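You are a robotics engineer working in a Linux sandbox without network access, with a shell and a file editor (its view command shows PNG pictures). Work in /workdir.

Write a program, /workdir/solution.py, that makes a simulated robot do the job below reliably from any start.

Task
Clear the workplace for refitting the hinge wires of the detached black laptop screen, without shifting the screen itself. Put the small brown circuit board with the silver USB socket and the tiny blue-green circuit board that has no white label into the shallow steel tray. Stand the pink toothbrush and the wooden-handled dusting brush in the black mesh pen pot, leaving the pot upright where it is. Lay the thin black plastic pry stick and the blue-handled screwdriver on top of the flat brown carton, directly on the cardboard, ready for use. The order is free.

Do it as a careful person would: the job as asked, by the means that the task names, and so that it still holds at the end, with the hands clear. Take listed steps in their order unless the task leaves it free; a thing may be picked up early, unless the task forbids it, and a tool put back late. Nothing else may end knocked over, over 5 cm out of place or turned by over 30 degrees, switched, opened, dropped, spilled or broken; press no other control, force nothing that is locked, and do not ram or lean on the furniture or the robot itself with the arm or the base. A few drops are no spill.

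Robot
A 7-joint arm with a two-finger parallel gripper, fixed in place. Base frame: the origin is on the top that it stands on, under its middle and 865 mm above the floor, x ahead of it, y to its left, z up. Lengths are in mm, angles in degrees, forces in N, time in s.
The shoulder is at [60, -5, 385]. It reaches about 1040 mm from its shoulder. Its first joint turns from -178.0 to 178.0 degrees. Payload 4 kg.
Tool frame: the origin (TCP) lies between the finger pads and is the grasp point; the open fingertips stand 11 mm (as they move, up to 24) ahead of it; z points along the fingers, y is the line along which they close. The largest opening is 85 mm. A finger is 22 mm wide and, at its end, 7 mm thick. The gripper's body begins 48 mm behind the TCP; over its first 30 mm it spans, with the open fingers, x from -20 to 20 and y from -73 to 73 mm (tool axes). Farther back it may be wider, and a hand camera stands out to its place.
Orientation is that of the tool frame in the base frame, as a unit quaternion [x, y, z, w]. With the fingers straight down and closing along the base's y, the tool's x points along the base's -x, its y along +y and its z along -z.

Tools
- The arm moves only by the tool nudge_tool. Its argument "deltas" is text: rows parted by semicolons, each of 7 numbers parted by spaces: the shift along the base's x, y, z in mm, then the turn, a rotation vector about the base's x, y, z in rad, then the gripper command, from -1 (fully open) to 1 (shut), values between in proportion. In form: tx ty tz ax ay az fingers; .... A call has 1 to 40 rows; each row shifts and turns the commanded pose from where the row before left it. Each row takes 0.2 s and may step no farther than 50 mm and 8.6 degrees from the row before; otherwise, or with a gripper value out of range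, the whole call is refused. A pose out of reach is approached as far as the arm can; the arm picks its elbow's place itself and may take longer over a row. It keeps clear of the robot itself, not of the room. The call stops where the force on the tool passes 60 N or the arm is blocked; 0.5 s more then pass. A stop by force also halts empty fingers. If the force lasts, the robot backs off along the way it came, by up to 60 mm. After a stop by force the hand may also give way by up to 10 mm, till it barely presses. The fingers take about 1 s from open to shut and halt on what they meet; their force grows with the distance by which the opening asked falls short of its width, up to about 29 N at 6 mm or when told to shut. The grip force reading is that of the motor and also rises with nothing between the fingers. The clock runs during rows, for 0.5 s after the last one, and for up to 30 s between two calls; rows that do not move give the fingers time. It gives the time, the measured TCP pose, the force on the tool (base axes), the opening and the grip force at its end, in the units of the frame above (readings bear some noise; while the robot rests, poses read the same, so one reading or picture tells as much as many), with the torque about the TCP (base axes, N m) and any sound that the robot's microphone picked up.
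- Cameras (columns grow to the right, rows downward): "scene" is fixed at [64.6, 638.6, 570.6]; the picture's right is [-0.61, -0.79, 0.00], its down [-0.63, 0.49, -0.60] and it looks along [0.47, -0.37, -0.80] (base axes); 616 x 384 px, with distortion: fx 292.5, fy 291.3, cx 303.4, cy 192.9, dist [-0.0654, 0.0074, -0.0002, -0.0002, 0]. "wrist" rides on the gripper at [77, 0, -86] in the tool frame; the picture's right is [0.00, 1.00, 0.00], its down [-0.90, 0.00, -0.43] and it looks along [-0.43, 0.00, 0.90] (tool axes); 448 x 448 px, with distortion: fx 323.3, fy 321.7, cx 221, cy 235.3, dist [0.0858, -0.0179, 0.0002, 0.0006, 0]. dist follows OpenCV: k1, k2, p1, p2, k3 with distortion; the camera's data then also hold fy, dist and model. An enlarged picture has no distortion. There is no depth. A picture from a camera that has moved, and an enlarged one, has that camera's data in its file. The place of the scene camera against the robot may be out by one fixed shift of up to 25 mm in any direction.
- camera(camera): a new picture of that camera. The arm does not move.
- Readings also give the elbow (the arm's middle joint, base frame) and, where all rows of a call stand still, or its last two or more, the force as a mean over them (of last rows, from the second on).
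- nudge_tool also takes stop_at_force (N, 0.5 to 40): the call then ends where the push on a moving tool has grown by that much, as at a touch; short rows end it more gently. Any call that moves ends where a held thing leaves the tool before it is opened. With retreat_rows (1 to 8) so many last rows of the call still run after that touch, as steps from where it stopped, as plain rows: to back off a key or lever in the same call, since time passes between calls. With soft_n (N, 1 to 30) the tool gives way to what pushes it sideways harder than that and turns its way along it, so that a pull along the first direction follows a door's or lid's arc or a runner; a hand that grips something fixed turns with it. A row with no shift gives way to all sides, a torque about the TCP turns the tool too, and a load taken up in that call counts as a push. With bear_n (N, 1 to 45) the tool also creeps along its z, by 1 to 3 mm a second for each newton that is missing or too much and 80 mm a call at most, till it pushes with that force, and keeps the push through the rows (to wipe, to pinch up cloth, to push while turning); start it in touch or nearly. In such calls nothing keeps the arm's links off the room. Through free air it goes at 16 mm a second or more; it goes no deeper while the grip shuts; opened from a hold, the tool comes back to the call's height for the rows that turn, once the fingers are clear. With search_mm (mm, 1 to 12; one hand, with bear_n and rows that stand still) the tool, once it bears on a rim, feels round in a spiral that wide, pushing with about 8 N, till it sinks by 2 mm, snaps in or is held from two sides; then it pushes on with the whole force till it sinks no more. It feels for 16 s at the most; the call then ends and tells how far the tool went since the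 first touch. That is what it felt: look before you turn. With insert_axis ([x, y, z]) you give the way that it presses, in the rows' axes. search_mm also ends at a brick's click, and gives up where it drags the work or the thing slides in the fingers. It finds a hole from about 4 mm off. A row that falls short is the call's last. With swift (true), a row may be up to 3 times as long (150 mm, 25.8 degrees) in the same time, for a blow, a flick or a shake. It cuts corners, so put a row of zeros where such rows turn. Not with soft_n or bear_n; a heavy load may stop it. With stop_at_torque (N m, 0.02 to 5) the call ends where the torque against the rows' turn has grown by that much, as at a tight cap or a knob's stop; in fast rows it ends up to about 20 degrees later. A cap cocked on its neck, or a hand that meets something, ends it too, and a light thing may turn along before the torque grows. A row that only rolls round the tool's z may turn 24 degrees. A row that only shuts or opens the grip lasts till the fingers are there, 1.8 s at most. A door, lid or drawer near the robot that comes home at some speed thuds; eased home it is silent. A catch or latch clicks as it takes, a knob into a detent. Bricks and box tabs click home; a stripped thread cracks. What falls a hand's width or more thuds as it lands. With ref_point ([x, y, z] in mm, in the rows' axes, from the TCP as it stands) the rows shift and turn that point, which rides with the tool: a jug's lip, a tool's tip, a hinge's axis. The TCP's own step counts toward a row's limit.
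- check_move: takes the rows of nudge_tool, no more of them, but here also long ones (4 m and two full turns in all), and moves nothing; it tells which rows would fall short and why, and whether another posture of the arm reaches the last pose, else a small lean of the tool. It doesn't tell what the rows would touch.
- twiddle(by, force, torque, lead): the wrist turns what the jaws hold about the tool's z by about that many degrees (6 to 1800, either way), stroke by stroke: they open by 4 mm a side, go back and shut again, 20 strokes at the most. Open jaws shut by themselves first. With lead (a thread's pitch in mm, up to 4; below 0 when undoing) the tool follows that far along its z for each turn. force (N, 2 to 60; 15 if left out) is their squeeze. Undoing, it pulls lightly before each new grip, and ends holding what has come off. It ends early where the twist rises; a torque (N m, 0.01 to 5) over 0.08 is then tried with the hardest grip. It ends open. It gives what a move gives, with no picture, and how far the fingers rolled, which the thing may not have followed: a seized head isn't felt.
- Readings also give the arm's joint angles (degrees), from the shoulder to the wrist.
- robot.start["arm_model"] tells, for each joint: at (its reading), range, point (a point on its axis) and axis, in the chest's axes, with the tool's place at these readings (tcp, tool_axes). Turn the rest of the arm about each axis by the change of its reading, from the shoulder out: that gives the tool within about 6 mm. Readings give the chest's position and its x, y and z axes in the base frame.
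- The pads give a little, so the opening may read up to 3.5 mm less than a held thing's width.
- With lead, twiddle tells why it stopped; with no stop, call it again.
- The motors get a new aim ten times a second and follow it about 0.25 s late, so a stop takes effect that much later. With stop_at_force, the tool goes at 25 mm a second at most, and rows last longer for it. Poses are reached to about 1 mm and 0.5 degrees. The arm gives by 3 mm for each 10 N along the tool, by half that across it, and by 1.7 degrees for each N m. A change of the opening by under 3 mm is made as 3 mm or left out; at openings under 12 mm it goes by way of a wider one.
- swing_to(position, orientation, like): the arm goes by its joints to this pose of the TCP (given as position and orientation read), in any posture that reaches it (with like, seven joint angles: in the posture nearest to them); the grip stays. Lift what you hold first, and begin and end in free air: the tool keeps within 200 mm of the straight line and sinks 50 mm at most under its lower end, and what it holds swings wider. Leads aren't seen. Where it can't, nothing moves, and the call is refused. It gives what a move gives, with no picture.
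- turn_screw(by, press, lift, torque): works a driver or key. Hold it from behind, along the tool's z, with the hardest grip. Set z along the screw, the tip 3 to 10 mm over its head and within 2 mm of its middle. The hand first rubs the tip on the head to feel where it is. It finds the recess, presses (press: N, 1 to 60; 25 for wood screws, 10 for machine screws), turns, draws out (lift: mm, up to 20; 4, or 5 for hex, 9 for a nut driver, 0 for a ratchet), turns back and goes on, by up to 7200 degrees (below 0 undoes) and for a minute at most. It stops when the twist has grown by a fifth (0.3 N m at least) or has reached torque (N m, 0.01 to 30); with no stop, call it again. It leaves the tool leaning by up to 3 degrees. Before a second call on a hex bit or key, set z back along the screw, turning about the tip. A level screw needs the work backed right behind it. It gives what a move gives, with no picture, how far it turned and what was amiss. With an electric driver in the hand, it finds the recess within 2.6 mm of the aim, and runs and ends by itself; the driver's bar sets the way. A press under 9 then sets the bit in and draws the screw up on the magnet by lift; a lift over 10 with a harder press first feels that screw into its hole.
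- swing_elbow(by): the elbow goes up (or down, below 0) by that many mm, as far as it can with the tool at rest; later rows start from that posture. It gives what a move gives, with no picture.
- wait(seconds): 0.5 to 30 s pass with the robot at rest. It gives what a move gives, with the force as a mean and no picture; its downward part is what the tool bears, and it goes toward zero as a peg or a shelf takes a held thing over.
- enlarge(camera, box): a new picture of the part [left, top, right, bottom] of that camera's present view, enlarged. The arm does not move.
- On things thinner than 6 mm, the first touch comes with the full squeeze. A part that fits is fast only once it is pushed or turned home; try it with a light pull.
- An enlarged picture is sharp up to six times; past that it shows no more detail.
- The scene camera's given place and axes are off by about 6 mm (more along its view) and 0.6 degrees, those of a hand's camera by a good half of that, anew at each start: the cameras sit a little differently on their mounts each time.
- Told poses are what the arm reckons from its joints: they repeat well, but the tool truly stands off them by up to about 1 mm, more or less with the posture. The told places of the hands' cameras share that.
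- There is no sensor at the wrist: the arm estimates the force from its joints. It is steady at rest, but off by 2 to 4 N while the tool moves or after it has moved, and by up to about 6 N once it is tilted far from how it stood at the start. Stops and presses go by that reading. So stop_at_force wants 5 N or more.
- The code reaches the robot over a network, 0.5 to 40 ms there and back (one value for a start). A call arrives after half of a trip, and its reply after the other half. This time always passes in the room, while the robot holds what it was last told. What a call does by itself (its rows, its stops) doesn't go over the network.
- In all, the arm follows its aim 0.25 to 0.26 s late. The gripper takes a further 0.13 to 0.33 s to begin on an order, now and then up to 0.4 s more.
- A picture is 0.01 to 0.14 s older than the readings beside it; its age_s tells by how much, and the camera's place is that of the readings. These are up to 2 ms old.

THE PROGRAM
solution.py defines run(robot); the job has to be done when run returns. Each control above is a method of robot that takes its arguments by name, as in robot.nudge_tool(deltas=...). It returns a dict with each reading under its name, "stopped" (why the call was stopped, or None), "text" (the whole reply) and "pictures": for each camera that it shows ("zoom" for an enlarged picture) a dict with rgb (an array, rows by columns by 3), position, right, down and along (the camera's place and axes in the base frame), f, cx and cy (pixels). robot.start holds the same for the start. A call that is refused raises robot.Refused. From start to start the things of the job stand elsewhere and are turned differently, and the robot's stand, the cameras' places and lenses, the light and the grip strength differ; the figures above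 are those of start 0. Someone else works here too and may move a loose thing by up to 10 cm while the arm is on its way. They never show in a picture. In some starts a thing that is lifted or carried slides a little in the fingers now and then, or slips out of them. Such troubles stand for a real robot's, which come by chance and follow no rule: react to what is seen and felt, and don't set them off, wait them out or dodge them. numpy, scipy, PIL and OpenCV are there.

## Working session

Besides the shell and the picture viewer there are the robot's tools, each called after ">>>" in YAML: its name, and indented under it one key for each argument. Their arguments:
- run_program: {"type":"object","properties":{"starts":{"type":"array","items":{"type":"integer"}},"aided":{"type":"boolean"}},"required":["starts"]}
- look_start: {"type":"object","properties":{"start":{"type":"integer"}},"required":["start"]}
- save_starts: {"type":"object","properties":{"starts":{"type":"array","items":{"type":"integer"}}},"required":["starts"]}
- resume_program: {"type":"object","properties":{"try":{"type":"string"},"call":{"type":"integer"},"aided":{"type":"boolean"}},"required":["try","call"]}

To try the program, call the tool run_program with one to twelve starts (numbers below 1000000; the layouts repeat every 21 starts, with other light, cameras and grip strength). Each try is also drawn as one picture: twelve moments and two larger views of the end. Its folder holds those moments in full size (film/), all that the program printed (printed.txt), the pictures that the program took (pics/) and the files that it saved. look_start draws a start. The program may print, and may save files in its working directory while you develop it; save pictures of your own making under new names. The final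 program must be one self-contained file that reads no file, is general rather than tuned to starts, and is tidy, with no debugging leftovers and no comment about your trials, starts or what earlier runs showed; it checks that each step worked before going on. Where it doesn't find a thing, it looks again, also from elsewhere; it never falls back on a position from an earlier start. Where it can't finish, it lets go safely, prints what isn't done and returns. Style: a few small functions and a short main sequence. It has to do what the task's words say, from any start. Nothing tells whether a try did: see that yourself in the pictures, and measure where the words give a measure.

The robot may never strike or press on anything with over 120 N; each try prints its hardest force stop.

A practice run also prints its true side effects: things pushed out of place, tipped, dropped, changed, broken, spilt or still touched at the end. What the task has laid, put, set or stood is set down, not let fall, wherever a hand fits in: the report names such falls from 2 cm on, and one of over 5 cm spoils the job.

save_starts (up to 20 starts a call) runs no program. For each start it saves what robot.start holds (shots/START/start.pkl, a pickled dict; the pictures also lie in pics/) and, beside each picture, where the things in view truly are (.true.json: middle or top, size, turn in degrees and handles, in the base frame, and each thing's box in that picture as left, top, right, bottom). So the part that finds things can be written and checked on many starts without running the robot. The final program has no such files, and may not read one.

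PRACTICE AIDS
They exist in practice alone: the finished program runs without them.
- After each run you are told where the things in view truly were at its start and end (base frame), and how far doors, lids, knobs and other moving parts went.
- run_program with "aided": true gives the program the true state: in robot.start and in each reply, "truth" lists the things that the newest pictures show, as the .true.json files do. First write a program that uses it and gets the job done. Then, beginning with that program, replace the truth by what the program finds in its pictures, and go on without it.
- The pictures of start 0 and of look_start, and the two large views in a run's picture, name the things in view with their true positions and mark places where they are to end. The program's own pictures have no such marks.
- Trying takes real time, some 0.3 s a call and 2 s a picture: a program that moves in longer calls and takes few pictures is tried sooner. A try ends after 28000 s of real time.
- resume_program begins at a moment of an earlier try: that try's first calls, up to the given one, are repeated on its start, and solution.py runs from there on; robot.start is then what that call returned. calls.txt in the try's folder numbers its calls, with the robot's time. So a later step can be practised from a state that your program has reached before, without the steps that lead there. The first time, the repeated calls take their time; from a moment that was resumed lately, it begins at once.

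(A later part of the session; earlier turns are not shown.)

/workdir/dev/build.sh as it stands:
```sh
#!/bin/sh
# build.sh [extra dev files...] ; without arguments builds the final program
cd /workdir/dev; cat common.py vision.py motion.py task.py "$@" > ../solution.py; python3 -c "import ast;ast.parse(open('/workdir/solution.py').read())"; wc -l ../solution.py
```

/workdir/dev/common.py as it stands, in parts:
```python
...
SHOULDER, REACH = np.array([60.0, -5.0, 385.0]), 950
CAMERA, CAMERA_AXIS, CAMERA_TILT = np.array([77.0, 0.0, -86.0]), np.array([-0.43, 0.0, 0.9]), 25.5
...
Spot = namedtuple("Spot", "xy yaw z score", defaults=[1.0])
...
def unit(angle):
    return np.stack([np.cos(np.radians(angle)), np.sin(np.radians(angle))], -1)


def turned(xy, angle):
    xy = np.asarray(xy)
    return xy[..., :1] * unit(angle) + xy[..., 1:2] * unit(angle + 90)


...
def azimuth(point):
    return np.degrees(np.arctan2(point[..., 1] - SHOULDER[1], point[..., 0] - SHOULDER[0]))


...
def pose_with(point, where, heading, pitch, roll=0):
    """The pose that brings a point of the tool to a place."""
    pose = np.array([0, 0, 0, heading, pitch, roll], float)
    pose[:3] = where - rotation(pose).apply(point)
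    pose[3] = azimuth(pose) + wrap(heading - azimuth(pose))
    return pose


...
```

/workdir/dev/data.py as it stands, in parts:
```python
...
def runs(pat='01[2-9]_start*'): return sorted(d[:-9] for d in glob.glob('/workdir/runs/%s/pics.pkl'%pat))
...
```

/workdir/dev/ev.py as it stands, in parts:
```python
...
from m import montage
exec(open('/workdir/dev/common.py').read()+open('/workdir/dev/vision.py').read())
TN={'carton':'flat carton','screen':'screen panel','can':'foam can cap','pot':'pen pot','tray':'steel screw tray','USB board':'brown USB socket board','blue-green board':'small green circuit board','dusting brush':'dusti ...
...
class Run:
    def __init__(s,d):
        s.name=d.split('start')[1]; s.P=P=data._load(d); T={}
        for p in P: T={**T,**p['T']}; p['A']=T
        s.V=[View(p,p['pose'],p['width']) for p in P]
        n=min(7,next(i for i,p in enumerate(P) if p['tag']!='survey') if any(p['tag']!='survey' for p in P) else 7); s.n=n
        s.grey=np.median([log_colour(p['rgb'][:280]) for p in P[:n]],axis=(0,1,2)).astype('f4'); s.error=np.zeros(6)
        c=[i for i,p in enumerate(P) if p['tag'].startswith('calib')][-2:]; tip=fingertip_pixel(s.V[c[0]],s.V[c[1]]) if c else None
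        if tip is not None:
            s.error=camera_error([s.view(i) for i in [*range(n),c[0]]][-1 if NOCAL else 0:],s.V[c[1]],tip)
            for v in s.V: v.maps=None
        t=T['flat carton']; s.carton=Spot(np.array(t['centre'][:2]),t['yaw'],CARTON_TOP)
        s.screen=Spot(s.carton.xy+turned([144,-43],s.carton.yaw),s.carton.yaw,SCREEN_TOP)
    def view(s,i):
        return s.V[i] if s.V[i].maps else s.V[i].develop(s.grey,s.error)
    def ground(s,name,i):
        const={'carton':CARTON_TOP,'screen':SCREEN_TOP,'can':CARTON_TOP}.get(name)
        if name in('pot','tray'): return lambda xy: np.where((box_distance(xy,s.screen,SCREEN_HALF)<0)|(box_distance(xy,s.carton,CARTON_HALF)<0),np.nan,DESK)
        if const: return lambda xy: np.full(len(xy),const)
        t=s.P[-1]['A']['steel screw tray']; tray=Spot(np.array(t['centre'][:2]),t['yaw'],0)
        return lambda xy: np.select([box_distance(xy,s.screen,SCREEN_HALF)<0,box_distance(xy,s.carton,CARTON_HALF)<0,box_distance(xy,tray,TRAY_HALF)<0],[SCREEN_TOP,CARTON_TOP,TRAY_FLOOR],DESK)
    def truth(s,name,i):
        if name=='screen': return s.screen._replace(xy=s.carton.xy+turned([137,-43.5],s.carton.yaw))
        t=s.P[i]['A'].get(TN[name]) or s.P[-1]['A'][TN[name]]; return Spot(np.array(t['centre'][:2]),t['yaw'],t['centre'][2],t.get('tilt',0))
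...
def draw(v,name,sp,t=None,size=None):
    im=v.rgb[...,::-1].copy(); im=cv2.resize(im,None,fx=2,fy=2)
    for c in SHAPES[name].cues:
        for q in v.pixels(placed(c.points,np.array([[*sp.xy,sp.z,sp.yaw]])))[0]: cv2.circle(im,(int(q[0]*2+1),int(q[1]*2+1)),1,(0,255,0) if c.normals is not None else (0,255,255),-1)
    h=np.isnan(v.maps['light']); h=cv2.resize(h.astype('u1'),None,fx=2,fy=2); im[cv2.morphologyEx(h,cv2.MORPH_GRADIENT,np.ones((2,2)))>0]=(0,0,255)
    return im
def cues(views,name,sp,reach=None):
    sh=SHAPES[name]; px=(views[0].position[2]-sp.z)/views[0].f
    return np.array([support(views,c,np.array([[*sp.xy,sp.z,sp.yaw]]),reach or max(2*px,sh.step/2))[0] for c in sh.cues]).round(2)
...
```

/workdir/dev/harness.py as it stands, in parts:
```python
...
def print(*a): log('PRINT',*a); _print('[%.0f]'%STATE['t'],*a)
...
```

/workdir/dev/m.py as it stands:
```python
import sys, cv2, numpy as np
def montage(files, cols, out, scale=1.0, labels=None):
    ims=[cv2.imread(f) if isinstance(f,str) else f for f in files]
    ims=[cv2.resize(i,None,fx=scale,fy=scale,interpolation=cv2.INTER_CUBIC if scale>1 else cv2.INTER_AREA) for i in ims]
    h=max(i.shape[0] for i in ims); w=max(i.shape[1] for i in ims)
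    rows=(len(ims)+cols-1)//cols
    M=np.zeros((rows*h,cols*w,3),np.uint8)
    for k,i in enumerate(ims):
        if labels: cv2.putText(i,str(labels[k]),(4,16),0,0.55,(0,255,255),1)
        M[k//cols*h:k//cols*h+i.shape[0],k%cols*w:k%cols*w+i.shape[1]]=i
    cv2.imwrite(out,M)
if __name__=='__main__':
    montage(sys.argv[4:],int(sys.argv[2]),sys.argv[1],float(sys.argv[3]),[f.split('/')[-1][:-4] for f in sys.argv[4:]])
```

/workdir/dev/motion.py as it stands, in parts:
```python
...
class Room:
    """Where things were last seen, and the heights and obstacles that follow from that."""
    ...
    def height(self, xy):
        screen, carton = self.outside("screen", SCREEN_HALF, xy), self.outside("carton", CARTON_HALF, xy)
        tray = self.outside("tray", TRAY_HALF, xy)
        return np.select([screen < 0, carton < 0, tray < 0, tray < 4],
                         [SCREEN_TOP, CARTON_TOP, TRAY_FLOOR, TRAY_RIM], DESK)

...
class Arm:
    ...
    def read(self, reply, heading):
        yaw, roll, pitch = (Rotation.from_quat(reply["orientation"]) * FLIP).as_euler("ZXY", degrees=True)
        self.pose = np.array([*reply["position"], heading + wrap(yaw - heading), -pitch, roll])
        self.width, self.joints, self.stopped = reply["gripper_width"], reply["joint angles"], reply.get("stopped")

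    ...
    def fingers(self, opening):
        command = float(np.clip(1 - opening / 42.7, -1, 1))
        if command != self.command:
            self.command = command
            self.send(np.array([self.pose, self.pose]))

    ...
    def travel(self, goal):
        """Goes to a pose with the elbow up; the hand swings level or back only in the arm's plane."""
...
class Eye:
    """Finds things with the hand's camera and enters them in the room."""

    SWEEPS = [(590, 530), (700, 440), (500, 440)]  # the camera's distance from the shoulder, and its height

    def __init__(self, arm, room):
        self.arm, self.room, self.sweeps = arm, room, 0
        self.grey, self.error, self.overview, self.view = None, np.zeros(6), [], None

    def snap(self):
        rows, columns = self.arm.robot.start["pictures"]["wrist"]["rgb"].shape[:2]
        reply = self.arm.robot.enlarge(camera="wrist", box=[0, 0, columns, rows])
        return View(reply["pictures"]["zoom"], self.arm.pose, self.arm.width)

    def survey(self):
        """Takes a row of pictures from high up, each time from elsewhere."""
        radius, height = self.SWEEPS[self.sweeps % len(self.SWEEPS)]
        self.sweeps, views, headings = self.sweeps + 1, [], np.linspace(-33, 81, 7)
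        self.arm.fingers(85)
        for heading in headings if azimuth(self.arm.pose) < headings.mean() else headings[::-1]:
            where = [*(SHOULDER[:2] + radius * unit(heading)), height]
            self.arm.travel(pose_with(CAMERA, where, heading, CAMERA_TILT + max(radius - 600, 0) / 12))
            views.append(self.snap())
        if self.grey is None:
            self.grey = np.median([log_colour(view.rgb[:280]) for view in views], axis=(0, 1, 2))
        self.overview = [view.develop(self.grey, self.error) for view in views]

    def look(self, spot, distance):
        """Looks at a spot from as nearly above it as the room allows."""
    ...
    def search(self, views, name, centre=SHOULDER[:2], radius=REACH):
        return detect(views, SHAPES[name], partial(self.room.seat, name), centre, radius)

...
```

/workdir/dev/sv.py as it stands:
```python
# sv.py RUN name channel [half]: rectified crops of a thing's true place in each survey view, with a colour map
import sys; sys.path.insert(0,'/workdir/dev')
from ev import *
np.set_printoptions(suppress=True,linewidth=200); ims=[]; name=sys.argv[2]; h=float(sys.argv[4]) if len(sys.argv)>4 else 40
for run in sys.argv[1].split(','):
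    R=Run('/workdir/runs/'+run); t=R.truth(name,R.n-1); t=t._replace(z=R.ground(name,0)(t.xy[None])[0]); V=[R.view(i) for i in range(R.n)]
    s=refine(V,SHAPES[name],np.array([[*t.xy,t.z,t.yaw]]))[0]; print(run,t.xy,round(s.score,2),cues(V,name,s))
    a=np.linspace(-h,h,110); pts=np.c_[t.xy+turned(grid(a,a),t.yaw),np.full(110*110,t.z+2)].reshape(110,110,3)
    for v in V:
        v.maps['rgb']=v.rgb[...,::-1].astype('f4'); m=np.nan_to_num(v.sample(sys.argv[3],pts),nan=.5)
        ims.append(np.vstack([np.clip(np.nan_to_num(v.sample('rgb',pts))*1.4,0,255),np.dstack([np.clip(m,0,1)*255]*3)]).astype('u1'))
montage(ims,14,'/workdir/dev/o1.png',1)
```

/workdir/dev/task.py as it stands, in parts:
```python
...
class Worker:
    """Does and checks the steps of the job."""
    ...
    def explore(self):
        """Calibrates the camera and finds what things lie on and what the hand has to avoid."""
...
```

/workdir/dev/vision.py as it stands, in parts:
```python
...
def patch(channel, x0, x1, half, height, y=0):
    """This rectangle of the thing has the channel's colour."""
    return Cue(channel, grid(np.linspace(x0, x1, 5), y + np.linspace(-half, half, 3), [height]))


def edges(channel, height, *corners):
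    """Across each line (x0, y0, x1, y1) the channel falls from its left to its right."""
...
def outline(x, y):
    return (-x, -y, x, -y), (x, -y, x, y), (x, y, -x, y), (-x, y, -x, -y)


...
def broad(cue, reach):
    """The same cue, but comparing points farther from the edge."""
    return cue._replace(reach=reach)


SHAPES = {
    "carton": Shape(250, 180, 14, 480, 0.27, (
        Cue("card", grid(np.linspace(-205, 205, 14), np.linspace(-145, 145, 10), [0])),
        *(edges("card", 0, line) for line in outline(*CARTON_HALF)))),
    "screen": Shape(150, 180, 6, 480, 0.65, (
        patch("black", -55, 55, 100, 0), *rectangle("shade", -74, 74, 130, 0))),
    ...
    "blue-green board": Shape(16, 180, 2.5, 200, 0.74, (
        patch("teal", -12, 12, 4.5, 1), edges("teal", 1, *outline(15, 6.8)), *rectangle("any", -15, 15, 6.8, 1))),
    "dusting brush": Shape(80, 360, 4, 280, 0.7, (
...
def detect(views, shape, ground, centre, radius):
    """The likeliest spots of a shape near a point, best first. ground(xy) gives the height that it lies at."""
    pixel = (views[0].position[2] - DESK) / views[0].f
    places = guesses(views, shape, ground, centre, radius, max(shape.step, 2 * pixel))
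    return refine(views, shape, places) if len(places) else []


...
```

View /workdir/dev/o1.png

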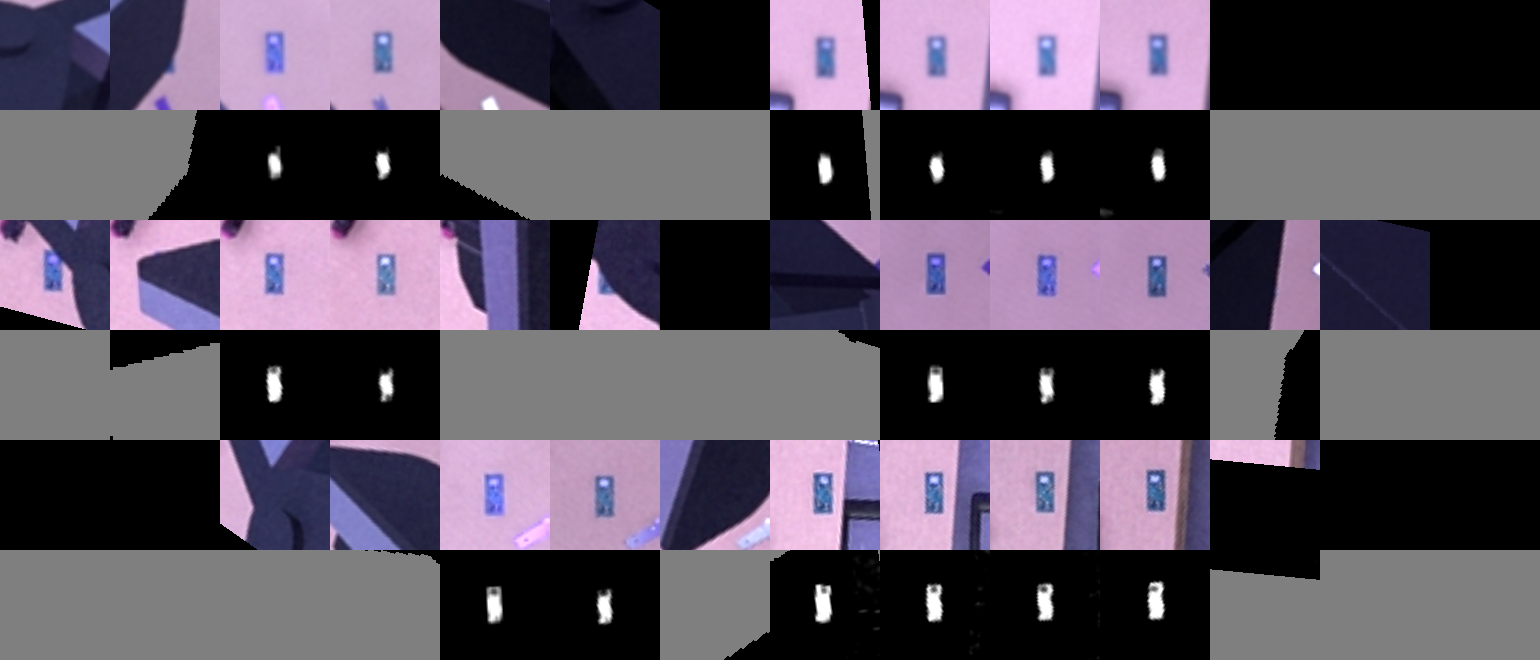

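```bash
cd /workdir && python3 - <<'E'
m=open('dev/motion.py').read()
old=m[m.index("    SWEEPS = ["):m.index("    def __init__(self, arm, room):")]
m=m.replace(old,"    SWEEPS = [(690, 490, 530), (520, 720, 450), (620, 440, 490)]  # two distances from the shoulder, and a height\n\n")
old=m[m.index('        """Takes a row of pictures'):m.index("        if self.grey is None:")]
m=m.replace(old,'''        """Takes a zigzag row of pictures from high up, each time from elsewhere."""
        *radii, height = self.SWEEPS[self.sweeps % len(self.SWEEPS)]
        self.sweeps, views, headings = self.sweeps + 1, [], np.linspace(-33, 81, 11)
        self.arm.fingers(85)
        for k, heading in enumerate(headings if azimuth(self.arm.pose) < headings.mean() else headings[::-1]):
            where = [*(SHOULDER[:2] + radii[k % 2] * unit(heading)), height]
            self.arm.travel(pose_with(CAMERA, where, heading, CAMERA_TILT))
            views.append(self.snap())
''')
open('dev/motion.py','w').write(m)
e=open('dev/ev.py').read()
e=e.replace("n=min(7,next(","n=min(11 if int(d.split('/')[-1][:3])>19 else 7,next(")
open('dev/ev.py','w').write(e)
v=open('dev/vision.py').read()
v=v.replace('''        patch("teal", -12, 12, 4.5, 1), edges("teal", 1, *outline(15, 6.8)), *rectangle''','''        patch("teal", -8, 8, 2.5, 1), broad(edges("teal", 1, *outline(14, 5)), 4), *rectangle''')
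open('dev/vision.py','w').write(v)
E
cat > dev/gridlook.py <<'E'

def _run(robot):
    w=Worker(robot); w.explore()
    for dist,rs,step in ((280,(400,640,860),260),(200,(380,560,730,890),200)):
        for j,r in enumerate(rs):
            A=np.linspace(-25,72,int(np.ceil(r*1.7/step))+1)
            for a in A[::(-1)**j]:
                xy=SHOULDER[:2]+r*unit(a); STATE['tag']='grid%d'%dist
                with suppress(Trouble): w.eye.look(Spot(xy,0,float(w.room.height(xy))),dist)
E
dev/build.sh harness.py gridlook.py; python3 dev/ev.py s 'green' '01[4789]_start*' | tail -4
```

```text
969 ../solution.py
  BAD 3 blue-green board true 0.74 [0.7  0.6  0.96 0.95] false 0.76 [0.82 0.71 0.82 0.81] [-182.  354.]
  BAD 38 blue-green board true 0.70 [0.69 0.53 0.96 0.93] false 0.74 [0.79 0.69 0.82 0.78] [-185.  354.]
  BAD 40 blue-green board true 0.68 [0.7  0.48 0.94 0.92] false 0.72 [0.76 0.68 0.81 0.74] [-182.  354.]
blue-green board err mean [-0.5 -0.1 -0.6] sd [0.9 1.  1.6] true min 0.68 med 0.80  false max 0.76 med 0.73  time 0.8
```

>>> run_program:
  starts: [39,41,49,52,55]
  aided: true

```text
start 39: the program ran to its end; ended at 181 s after 130 calls; force stops 0; side effects: none; picture: runs/020_start39/film.png
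truly, at the start (base frame, mm): brown USB socket board middle [773.0, -158.0, -61.0], turned 149.0 degrees; screw tray top [546.0, 363.0, -121.0], turned 72.0 degrees; small green circuit board middle [569.0, 93.0, -69.0], turned 72.0 degrees; steel screw tray middle [546.0, 363.0, -118.0], turned 72.0 degrees; pink toothbrush middle [532.0, -5.0, -63.0], turned 44.0 degrees; pen pot middle [785.0, 413.0, -75.0], turned -45.0 degrees; dusting brush middle [522.0, -81.0, -64.0], turned 37.0 degrees; plastic pry stick middle [745.0, 210.0, -123.0], turned 46.0 degrees; flat carton middle [606.0, -42.0, -98.0], turned -45.0 degrees; small cross screwdriver middle [720.0, 231.0, -119.0], turned 49.0 degrees; foam can cap middle [412.0, 49.0, 157.0], turned 39.0 degrees; near hinge arm middle [656.0, -332.0, -61.0], turned to 0.0 degrees (shut 0.0, open 120.0); short curled black aerial wire middle [700.0, -290.0, -62.0]; screen panel middle [677.0, -174.0, -66.0], turned -45.0 degrees; detached screen housing middle [677.0, -175.0, -66.0], turned -45.0 degrees; long black aerial wire middle [681.0, -342.0, -75.0]
truly, at the end (base frame, mm): brown USB socket board middle [773.0, -158.0, -61.0], turned 149.0 degrees; screw tray top [546.0, 363.0, -121.0], turned 72.0 degrees; small green circuit board middle [569.0, 93.0, -69.0], turned 72.0 degrees; steel screw tray middle [546.0, 363.0, -118.0], turned 72.0 degrees; pink toothbrush middle [532.0, -5.0, -63.0], turned 44.0 degrees; pen pot middle [785.0, 413.0, -75.0], turned -45.0 degrees; dusting brush middle [522.0, -81.0, -64.0], turned 37.0 degrees; plastic pry stick middle [745.0, 210.0, -123.0], turned 46.0 degrees; flat carton middle [606.0, -42.0, -98.0], turned -45.0 degrees; small cross screwdriver middle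 [720.0, 231.0, -119.0], turned 49.0 degrees; screen panel middle [677.0, -174.0, -66.0], turned -45.0 degrees; detached screen housing middle [677.0, -175.0, -66.0], turned -45.0 degrees; curved tweezers leg middle [627.0, 5.0, -66.0], turned to -0.0 degrees (shut 0.0, open 3.0)
truly, parts that move: near hinge arm turns from 0 (shut) to 120 (open) degrees: 0 at the start, 0 to 0 on the way, 0 at the end; curved tweezers leg turns from 0 (shut) to 3 (open) degrees: -0 at the start, -0 to -0 on the way, -0 at the end; straight tweezers leg turns from 0 (shut) to 3 (open) degrees: -0 at the start, -0 to -0 on the way, -0 at the end; far hinge arm turns from 0 (shut) to 120 (open) degrees: 0 at the start, 0 to 0 on the way, 0 at the end; far hinge inner screw turns from 0 (shut) to 720 (open) degrees: 0 at the start, 0 to 0 on the way, 0 at the end; far hinge outer screw turns from 0 (shut) to 720 (open) degrees: 0 at the start, 0 to 0 on the way, 0 at the end; near hinge inner screw turns from 0 (shut) to 720 (open) degrees: 0 at the start, 0 to 0 on the way, 0 at the end; near hinge outer screw turns from 0 (shut) to 720 (open) degrees: 0 at the start, 0 to 0 on the way, 0 at the end

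start 41: the program ran to its end; ended at 172 s after 131 calls; force stops 0; side effects: none; picture: runs/020_start41/film.png
truly, at the start (base frame, mm): brown USB socket board middle [646.0, -177.0, -61.0], turned -137.0 degrees; screw tray top [500.0, 285.0, -121.0], turned -109.0 degrees; small green circuit board middle [475.0, 47.0, -69.0], turned 75.0 degrees; steel screw tray middle [500.0, 285.0, -118.0], turned -109.0 degrees; pink toothbrush middle [403.0, -95.0, -63.0], turned -135.0 degrees; pen pot middle [714.0, 342.0, -75.0], turned -45.0 degrees; dusting brush middle [451.0, -152.0, -64.0], turned 37.0 degrees; plastic pry stick middle [674.0, 139.0, -123.0], turned 46.0 degrees; flat carton middle [535.0, -113.0, -98.0], turned -45.0 degrees; small cross screwdriver middle [649.0, 160.0, -119.0], turned 49.0 degrees; foam can cap middle [341.0, -22.0, 157.0], turned 39.0 degrees; screen panel middle [606.0, -245.0, -66.0], turned -45.0 degrees; detached screen housing middle [606.0, -246.0, -66.0], turned -45.0 degrees; near hinge arm middle [585.0, -403.0, -61.0], turned to 0.0 degrees (shut 0.0, open 120.0); short curled black aerial wire middle [629.0, -361.0, -62.0]; long black aerial wire middle [611.0, -413.0, -75.0]
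truly, at the end (base frame, mm): brown USB socket board middle [646.0, -177.0, -61.0], turned -137.0 degrees; screw tray top [500.0, 285.0, -121.0], turned -109.0 degrees; small green circuit board middle [475.0, 47.0, -69.0], turned 75.0 degrees; steel screw tray middle [500.0, 285.0, -118.0], turned -109.0 degrees; pink toothbrush middle [403.0, -95.0, -63.0], turned -135.0 degrees; pen pot middle [714.0, 342.0, -75.0], turned -45.0 degrees; dusting brush middle [451.0, -152.0, -64.0], turned 37.0 degrees; plastic pry stick middle [674.0, 139.0, -123.0], turned 46.0 degrees; flat carton middle [535.0, -113.0, -98.0], turned -45.0 degrees; small cross screwdriver middle [649.0, 160.0, -119.0], turned 49.0 degrees; near hinge arm middle [585.0, -403.0, -61.0], turned to 0.0 degrees (shut 0.0, open 120.0); screen panel middle [606.0, -245.0, -66.0], turned -45.0 degrees; detached screen housing middle [606.0, -246.0, -66.0], turned -45.0 degrees; curved tweezers leg middle [557.0, -66.0, -66.0], turned to -0.0 degrees (shut 0.0, open 3.0); screen bezel middle [838.0, 46.0, -122.0], turned -43.0 degrees; curved tweezers middle [558.0, -67.0, -69.0], turned -75.0 degrees
truly, parts that move: near hinge arm turns from 0 (shut) to 120 (open) degrees: 0 at the start, 0 to 0 on the way, 0 at the end; curved tweezers leg turns from 0 (shut) to 3 (open) degrees: -0 at the start, -0 to -0 on the way, -0 at the end; straight tweezers leg turns from 0 (shut) to 3 (open) degrees: -0 at the start, -0 to -0 on the way, -0 at the end; far hinge arm turns from 0 (shut) to 120 (open) degrees: 0 at the start, 0 to 0 on the way, 0 at the end; far hinge outer screw turns from 0 (shut) to 720 (open) degrees: 0 at the start, 0 to 0 on the way, 0 at the end; far hinge inner screw turns from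 0 (shut) to 720 (open) degrees: 0 at the start, 0 to 0 on the way, 0 at the end; near hinge inner screw turns from 0 (shut) to 720 (open) degrees: 0 at the start, 0 to 0 on the way, 0 at the end

start 49: the program ran to its end; ended at 170 s after 131 calls; force stops 0; side effects: none; picture: runs/020_start49/film.png
truly, at the start (base frame, mm): brown USB socket board middle [558.0, -270.0, -61.0], turned 140.0 degrees; screw tray top [531.0, 340.0, -121.0], turned -8.0 degrees; small green circuit board middle [686.0, 5.0, -69.0], turned -41.0 degrees; steel screw tray middle [531.0, 340.0, -118.0], turned -8.0 degrees; pink toothbrush middle [497.0, -40.0, -63.0], turned 44.0 degrees; pen pot middle [749.0, 378.0, -75.0], turned -45.0 degrees; dusting brush middle [487.0, -116.0, -64.0], turned 37.0 degrees; plastic pry stick middle [710.0, 174.0, -123.0], turned 46.0 degrees; flat carton middle [571.0, -78.0, -98.0], turned -45.0 degrees; small cross screwdriver middle [684.0, 196.0, -119.0], turned 49.0 degrees; foam can cap middle [377.0, 13.0, 157.0], turned 39.0 degrees; foam cleaner can middle [377.0, 13.0, 40.0], turned 39.0 degrees; steel bracket middle [436.0, 73.0, -69.0], turned 20.0 degrees; small star screwdriver middle [668.0, 220.0, -119.0], turned 43.0 degrees; rubber bumper middle [463.0, 0.0, -69.0], turned -58.0 degrees; curved tweezers middle [593.0, -31.0, -69.0], turned -75.0 degrees
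truly, at the end (base frame, mm): brown USB socket board middle [558.0, -270.0, -61.0], turned 140.0 degrees; screw tray top [531.0, 340.0, -121.0], turned -8.0 degrees; small green circuit board middle [686.0, 5.0, -69.0], turned -41.0 degrees; steel screw tray middle [531.0, 340.0, -118.0], turned -8.0 degrees; pink toothbrush middle [497.0, -40.0, -63.0], turned 44.0 degrees; pen pot middle [749.0, 378.0, -75.0], turned -45.0 degrees; dusting brush middle [487.0, -116.0, -64.0], turned 37.0 degrees; plastic pry stick middle [710.0, 174.0, -123.0], turned 46.0 degrees; flat carton middle [571.0, -78.0, -98.0], turned -45.0 degrees; small cross screwdriver middle [684.0, 196.0, -119.0], turned 49.0 degrees; far hinge arm middle [801.0, -190.0, -61.0], turned to 0.0 degrees (shut 0.0, open 120.0); screen panel middle [641.0, -210.0, -66.0], turned -45.0 degrees; detached screen housing middle [642.0, -210.0, -66.0], turned -45.0 degrees; curved tweezers leg middle [592.0, -31.0, -66.0], turned to -0.0 degrees (shut 0.0, open 3.0)
truly, parts that move: curved tweezers leg turns from 0 (shut) to 3 (open) degrees: -0 at the start, -0 to -0 on the way, -0 at the end; straight tweezers leg turns from 0 (shut) to 3 (open) degrees: -0 at the start, -0 to -0 on the way, -0 at the end; far hinge arm turns from 0 (shut) to 120 (open) degrees: 0 at the start, 0 to 0 on the way, 0 at the end; far hinge outer screw turns from 0 (shut) to 720 (open) degrees: 0 at the start, 0 to 0 on the way, 0 at the end; far hinge inner screw turns from 0 (shut) to 720 (open) degrees: 0 at the start, 0 to 0 on the way, 0 at the end; near hinge inner screw turns from 0 (shut) to 720 (open) degrees: 0 at the start, 0 to 0 on the way, 0 at the end; near hinge arm turns from 0 (shut) to 120 (open) degrees: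 0 at the start, 0 to 0 on the way, 0 at the end; near hinge outer screw turns from 0 (shut) to 720 (open) degrees: 0 at the start, 0 to 0 on the way, 0 at the end

start 52: the program ran to its end; ended at 203 s after 136 calls; force stops 0; side effects: none; picture: runs/020_start52/film.png
truly, at the start (base frame, mm): brown USB socket board middle [596.0, 425.0, -61.0], turned 105.0 degrees; screw tray top [165.0, 612.0, -121.0], turned -76.0 degrees; small green circuit board middle [322.0, 479.0, -69.0], turned -132.0 degrees; steel screw tray middle [165.0, 612.0, -118.0], turned -76.0 degrees; pink toothbrush middle [380.0, 373.0, -63.0], turned 89.0 degrees; pen pot middle [263.0, 847.0, -75.0], turned 0.0 degrees; dusting brush middle [427.0, 312.0, -64.0], turned 82.0 degrees; plastic pry stick middle [379.0, 675.0, -123.0], turned 91.0 degrees; flat carton middle [458.0, 398.0, -98.0], turned 0.0 degrees; small cross screwdriver middle [346.0, 672.0, -119.0], turned 94.0 degrees; foam can cap middle [257.0, 326.0, 157.0], turned 84.0 degrees; foam cleaner can middle [257.0, 326.0, 40.0], turned 84.0 degrees; rubber bumper middle [328.0, 378.0, -69.0], turned -13.0 degrees; curved tweezers leg middle [441.0, 447.0, -66.0], turned to -0.0 degrees (shut 0.0, open 3.0); screen panel middle [602.0, 355.0, -66.0], turned 0.0 degrees; detached screen housing middle [602.0, 355.0, -66.0], turned 0.0 degrees
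truly, at the end (base frame, mm): brown USB socket board middle [596.0, 425.0, -61.0], turned 105.0 degrees; screw tray top [165.0, 612.0, -121.0], turned -76.0 degrees; small green circuit board middle [322.0, 479.0, -69.0], turned -132.0 degrees; steel screw tray middle [165.0, 612.0, -118.0], turned -76.0 degrees; pink toothbrush middle [380.0, 373.0, -63.0], turned 89.0 degrees; pen pot middle [263.0, 847.0, -75.0], turned 0.0 degrees; dusting brush middle [427.0, 312.0, -64.0], turned 82.0 degrees; plastic pry stick middle [379.0, 675.0, -123.0], turned 91.0 degrees; flat carton middle [458.0, 398.0, -98.0], turned 0.0 degrees; small cross screwdriver middle [346.0, 672.0, -119.0], turned 94.0 degrees
truly, parts that move: curved tweezers leg turns from 0 (shut) to 3 (open) degrees: -0 at the start, -0 to -0 on the way, -0 at the end; near hinge arm turns from 0 (shut) to 120 (open) degrees: 0 at the start, 0 to 0 on the way, 0 at the end; near hinge inner screw turns from 0 (shut) to 720 (open) degrees: 0 at the start, 0 to 0 on the way, 0 at the end; near hinge outer screw turns from 0 (shut) to 720 (open) degrees: 0 at the start, 0 to 0 on the way, 0 at the end; far hinge arm turns from 0 (shut) to 120 (open) degrees: 0 at the start, 0 to 0 on the way, 0 at the end; far hinge outer screw turns from 0 (shut) to 720 (open) degrees: 0 at the start, 0 to 0 on the way, 0 at the end; far hinge inner screw turns from 0 (shut) to 720 (open) degrees: 0 at the start, 0 to 0 on the way, 0 at the end; straight tweezers leg turns from 0 (shut) to 3 (open) degrees: -0 at the start, -0 to -0 on the way, -0 at the end

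start 55: the program ran to its end; ended at 169 s after 130 calls; force stops 0; side effects: none; picture: runs/020_start55/film.png
truly, at the start (base frame, mm): brown USB socket board middle [704.0, -167.0, -61.0], turned -125.0 degrees; screw tray top [605.0, 270.0, -121.0], turned -27.0 degrees; small green circuit board middle [621.0, 120.0, -69.0], turned -68.0 degrees; steel screw tray middle [605.0, 270.0, -118.0], turned -27.0 degrees; pink toothbrush middle [567.0, -40.0, -63.0], turned 44.0 degrees; pen pot middle [820.0, 377.0, -75.0], turned -45.0 degrees; dusting brush middle [557.0, -117.0, -64.0], turned 37.0 degrees; plastic pry stick middle [780.0, 174.0, -123.0], turned 46.0 degrees; flat carton middle [641.0, -78.0, -98.0], turned -45.0 degrees; small cross screwdriver middle [755.0, 196.0, -119.0], turned 49.0 degrees; foam can cap middle [447.0, 13.0, 157.0], turned 39.0 degrees; foam cleaner can middle [447.0, 13.0, 40.0], turned 39.0 degrees; steel bracket middle [507.0, 73.0, -69.0], turned 20.0 degrees
truly, at the end (base frame, mm): brown USB socket board middle [704.0, -167.0, -61.0], turned -125.0 degrees; screw tray top [605.0, 270.0, -121.0], turned -27.0 degrees; small green circuit board middle [621.0, 120.0, -69.0], turned -68.0 degrees; steel screw tray middle [605.0, 270.0, -118.0], turned -27.0 degrees; pink toothbrush middle [567.0, -40.0, -63.0], turned 44.0 degrees; pen pot middle [820.0, 377.0, -75.0], turned -45.0 degrees; dusting brush middle [557.0, -117.0, -64.0], turned 37.0 degrees; plastic pry stick middle [780.0, 174.0, -123.0], turned 46.0 degrees; flat carton middle [641.0, -78.0, -98.0], turned -45.0 degrees; small cross screwdriver middle [755.0, 196.0, -119.0], turned 49.0 degrees; white aerial wire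 middle [850.0, -242.0, -69.0]; screen panel middle [712.0, -210.0, -66.0], turned -45.0 degrees; detached screen housing middle [712.0, -210.0, -66.0], turned -45.0 degrees; curved tweezers leg middle [663.0, -31.0, -66.0], turned to -0.0 degrees (shut 0.0, open 3.0)
truly, parts that move: curved tweezers leg turns from 0 (shut) to 3 (open) degrees: -0 at the start, -0 to -0 on the way, -0 at the end; near hinge inner screw turns from 0 (shut) to 720 (open) degrees: 0 at the start, 0 to 0 on the way, 0 at the end; near hinge outer screw turns from 0 (shut) to 720 (open) degrees: 0 at the start, 0 to 0 on the way, 0 at the end; near hinge arm turns from 0 (shut) to 120 (open) degrees: 0 at the start, 0 to 0 on the way, 0 at the end; far hinge outer screw turns from 0 (shut) to 720 (open) degrees: 0 at the start, 0 to 0 on the way, 0 at the end; far hinge arm turns from 0 (shut) to 120 (open) degrees: 0 at the start, 0 to 0 on the way, 0 at the end; far hinge inner screw turns from 0 (shut) to 720 (open) degrees: 0 at the start, 0 to 0 on the way, 0 at the end; straight tweezers leg turns from 0 (shut) to 3 (open) degrees: -0 at the start, -0 to -0 on the way, -0 at the end
```

```bash
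cd /workdir && grep -h -E "^(calibrate|find|!|search  (carton|screen|can|pot))" runs/020_start*/log.txt | cut -c1-70 | grep -v "^search.*carton" | paste - - - - - - - - | cut -c1-400 | sed 's/search  //g; s/ 0\.[0-9]*@[^\t]*@[^\t]*//g'
python3 - <<'E'
e=open('/workdir/dev/ev.py').read()
e=e.replace("open('/workdir/dev/vision.py').read())","open('/workdir/dev/vision.py').read()+open('/workdir/dev/motion.py').read())")
old=e[e.index("        const={'carton'"):e.index("    def truth(")]
e=e.replace(old,'''        t=s.P[i]['A'].get('steel screw tray') or s.P[-1]['A']['steel screw tray']; room=Room(); room.spots={'carton':s.carton,'screen':s.screen}
        if name not in('pot','tray'): room.spots['tray']=Spot(np.array(t['centre'][:2]),t['yaw'],0)
        return partial(room.seat,name)
''').replace("turned([144,-43]","turned([137,-43.5]")
open('/workdir/dev/ev.py','w').write(e)
E
cat > dev/fp.py <<'E'
# fp.py NAMES out.png: false-positive level of each shape in the whole-desk close looks
import sys; sys.path.insert(0,'/workdir/dev')
from ev import *
np.set_printoptions(suppress=True,linewidth=200)
names=[n for n in TN if re.search(sys.argv[1],n)]; S={n:[] for n in names}
for d in data.runs('020_start*'):
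    R=Run(d)
    for i,p in enumerate(R.P):
        for n in names:
            if p['tag']!='grid%d'%(200 if SHAPES[n].distance<=200 else 280): continue
            v=R.view(i); c=(v.position+v.axes[2]*(v.position[2]+100)/-v.axes[2][2])[:2]
            t=R.truth(n,i); L=[s for s in detect([v],SHAPES[n],R.ground(n,i),c,150) if np.linalg.norm(s.xy-t.xy)>25]
            if L: S[n].append((L[0].score,R.name,i,cues([v],n,L[0]),turned(L[0].xy-R.carton.xy,-R.carton.yaw).round(),draw(v,n,L[0])));  S[n]=sorted(S[n],key=lambda x:-x[0])[:8]
        R.V[i].maps=None
for n in names:
    print(n,SHAPES[n].sure,[round(float(x[0]),2) for x in S[n]])
    for x in S[n][:1 if len(names)>1 else 8]: print('    ',*x[1:5])
montage([x[5] for n in names for x in S[n][:8//len(names) or 1]],4,sys.argv[2],.45)
E
python3 dev/fp.py 'stick' dev/o1.png > /tmp/a.txt & python3 dev/fp.py 'tray|board|brush|driver|pot' dev/o2.png; wait; cat /tmp/a.txt
```

```text
calibrate  [-0.04 -0.23 -5.73 -0.1   0.43 -0.43]	screen n11 pic12	can n11 pic12	can n1 pic13	find can 0.74 err [-1.1 -1.4] 0.0	pot n11 pic13	pot n1 pic14
calibrate  [ 0.05  3.76 -5.93 -0.25 -0.58  0.02]	screen n11 pic12	can n11 pic12	can n1 pic13	find can 0.76 err [ 3.2 -3.2] 0.0	pot n11 pic13	pot n1 pic14 0.83@[715, 342] 
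calibrate  [ 1.4  -0.01  5.04  0.09 -0.13  0.2 ]	screen n11 pic12	can n11 pic12	can n1 pic13	find can 0.62 err [-2.   0.3] 0.0	pot n11 pic13	pot n1 pic14
calibrate  [ 1.53  2.66  9.11  0.06 -0.27 -0.38]	screen n11 pic12	can n11 pic12	can n1 pic13	find can 0.75 err [2.7 0.3] 0.0	pot n11 pic13	pot n1 pic14 0.84@[263, 849] 0
calibrate  [-0.97 -0.14 -4.13 -0.01  0.1  -0.06]	screen n11 pic12	can n11 pic12	can n1 pic13	find can 0.76 err [ 0.4 -2.3] 0.0	pot n11 pic13	pot n1 pic14
pot 0.7 [0.68, 0.66, 0.66, 0.65, 0.65, 0.64, 0.64, 0.64]
     49 28 [0.94 0.82 0.64 0.82 0.66 0.53] [-217.  429.]
tray 0.65 [0.58, 0.54, 0.54, 0.53, 0.5, 0.5, 0.48, 0.47]
     55 16 [0.98 0.67 0.47 0.54 0.47] [-139. -152.]
USB board 0.78 [0.73, 0.72, 0.7, 0.69, 0.69, 0.69, 0.69, 0.69]
     39 34 [0.66 0.68 1.   0.72 0.67 0.83 0.75] [-207.  -58.]
blue-green board 0.74 [0.8, 0.77, 0.75, 0.75, 0.74, 0.74, 0.73, 0.73]
     52 58 [0.94 0.72 0.85 0.82] [ 531. -492.]
dusting brush 0.7 [0.57, 0.56, 0.55, 0.55, 0.54, 0.54, 0.54, 0.53]
     55 15 [1.   0.97 0.7  0.4  0.72 0.4  0.4  0.58] [  29. -154.]
toothbrush 0.65 [0.42, 0.41, 0.36, 0.33, 0.32, 0.32, 0.32, 0.31]
     55 23 [0.5  0.79 0.2  0.4  0.52 0.72 0.45] [-75.  19.]
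screwdriver 0.65 [0.57, 0.54, 0.54, 0.53, 0.51, 0.5, 0.49, 0.48]
     39 22 [1.   0.91 0.9  0.68 0.19] [-111.  235.]
pry stick 0.82 [0.92, 0.89, 0.88, 0.87, 0.86, 0.85, 0.84, 0.84]
     39 28 [1.   0.91 0.9  0.89 1.   0.89 0.91 0.89 0.99] [ 38. 507.]
     52 26 [1.   0.86 0.9  0.91 0.91 0.83 0.93 0.95 1.  ] [ 534. -622.]
     52 25 [1.   0.8  0.84 0.84 0.88 0.93 0.98 0.95 1.  ] [ 485. -791.]
     41 27 [1.   0.9  0.91 0.91 1.   0.76 0.91 0.94 1.  ] [ 51. 506.]
     41 29 [1.   0.87 0.83 0.91 0.79 0.86 0.95 0.93 0.84] [-468.  673.]
     41 25 [0.95 0.78 0.81 0.91 0.96 0.73 1.   0.98 0.99] [483. 130.]
     49 26 [1.   0.85 0.87 0.91 0.98 0.67 0.99 0.99 0.99] [389. 239.]
     52 29 [0.93 0.81 0.77 0.89 0.92 0.75 1.   1.   0.82] [387. 203.]
```

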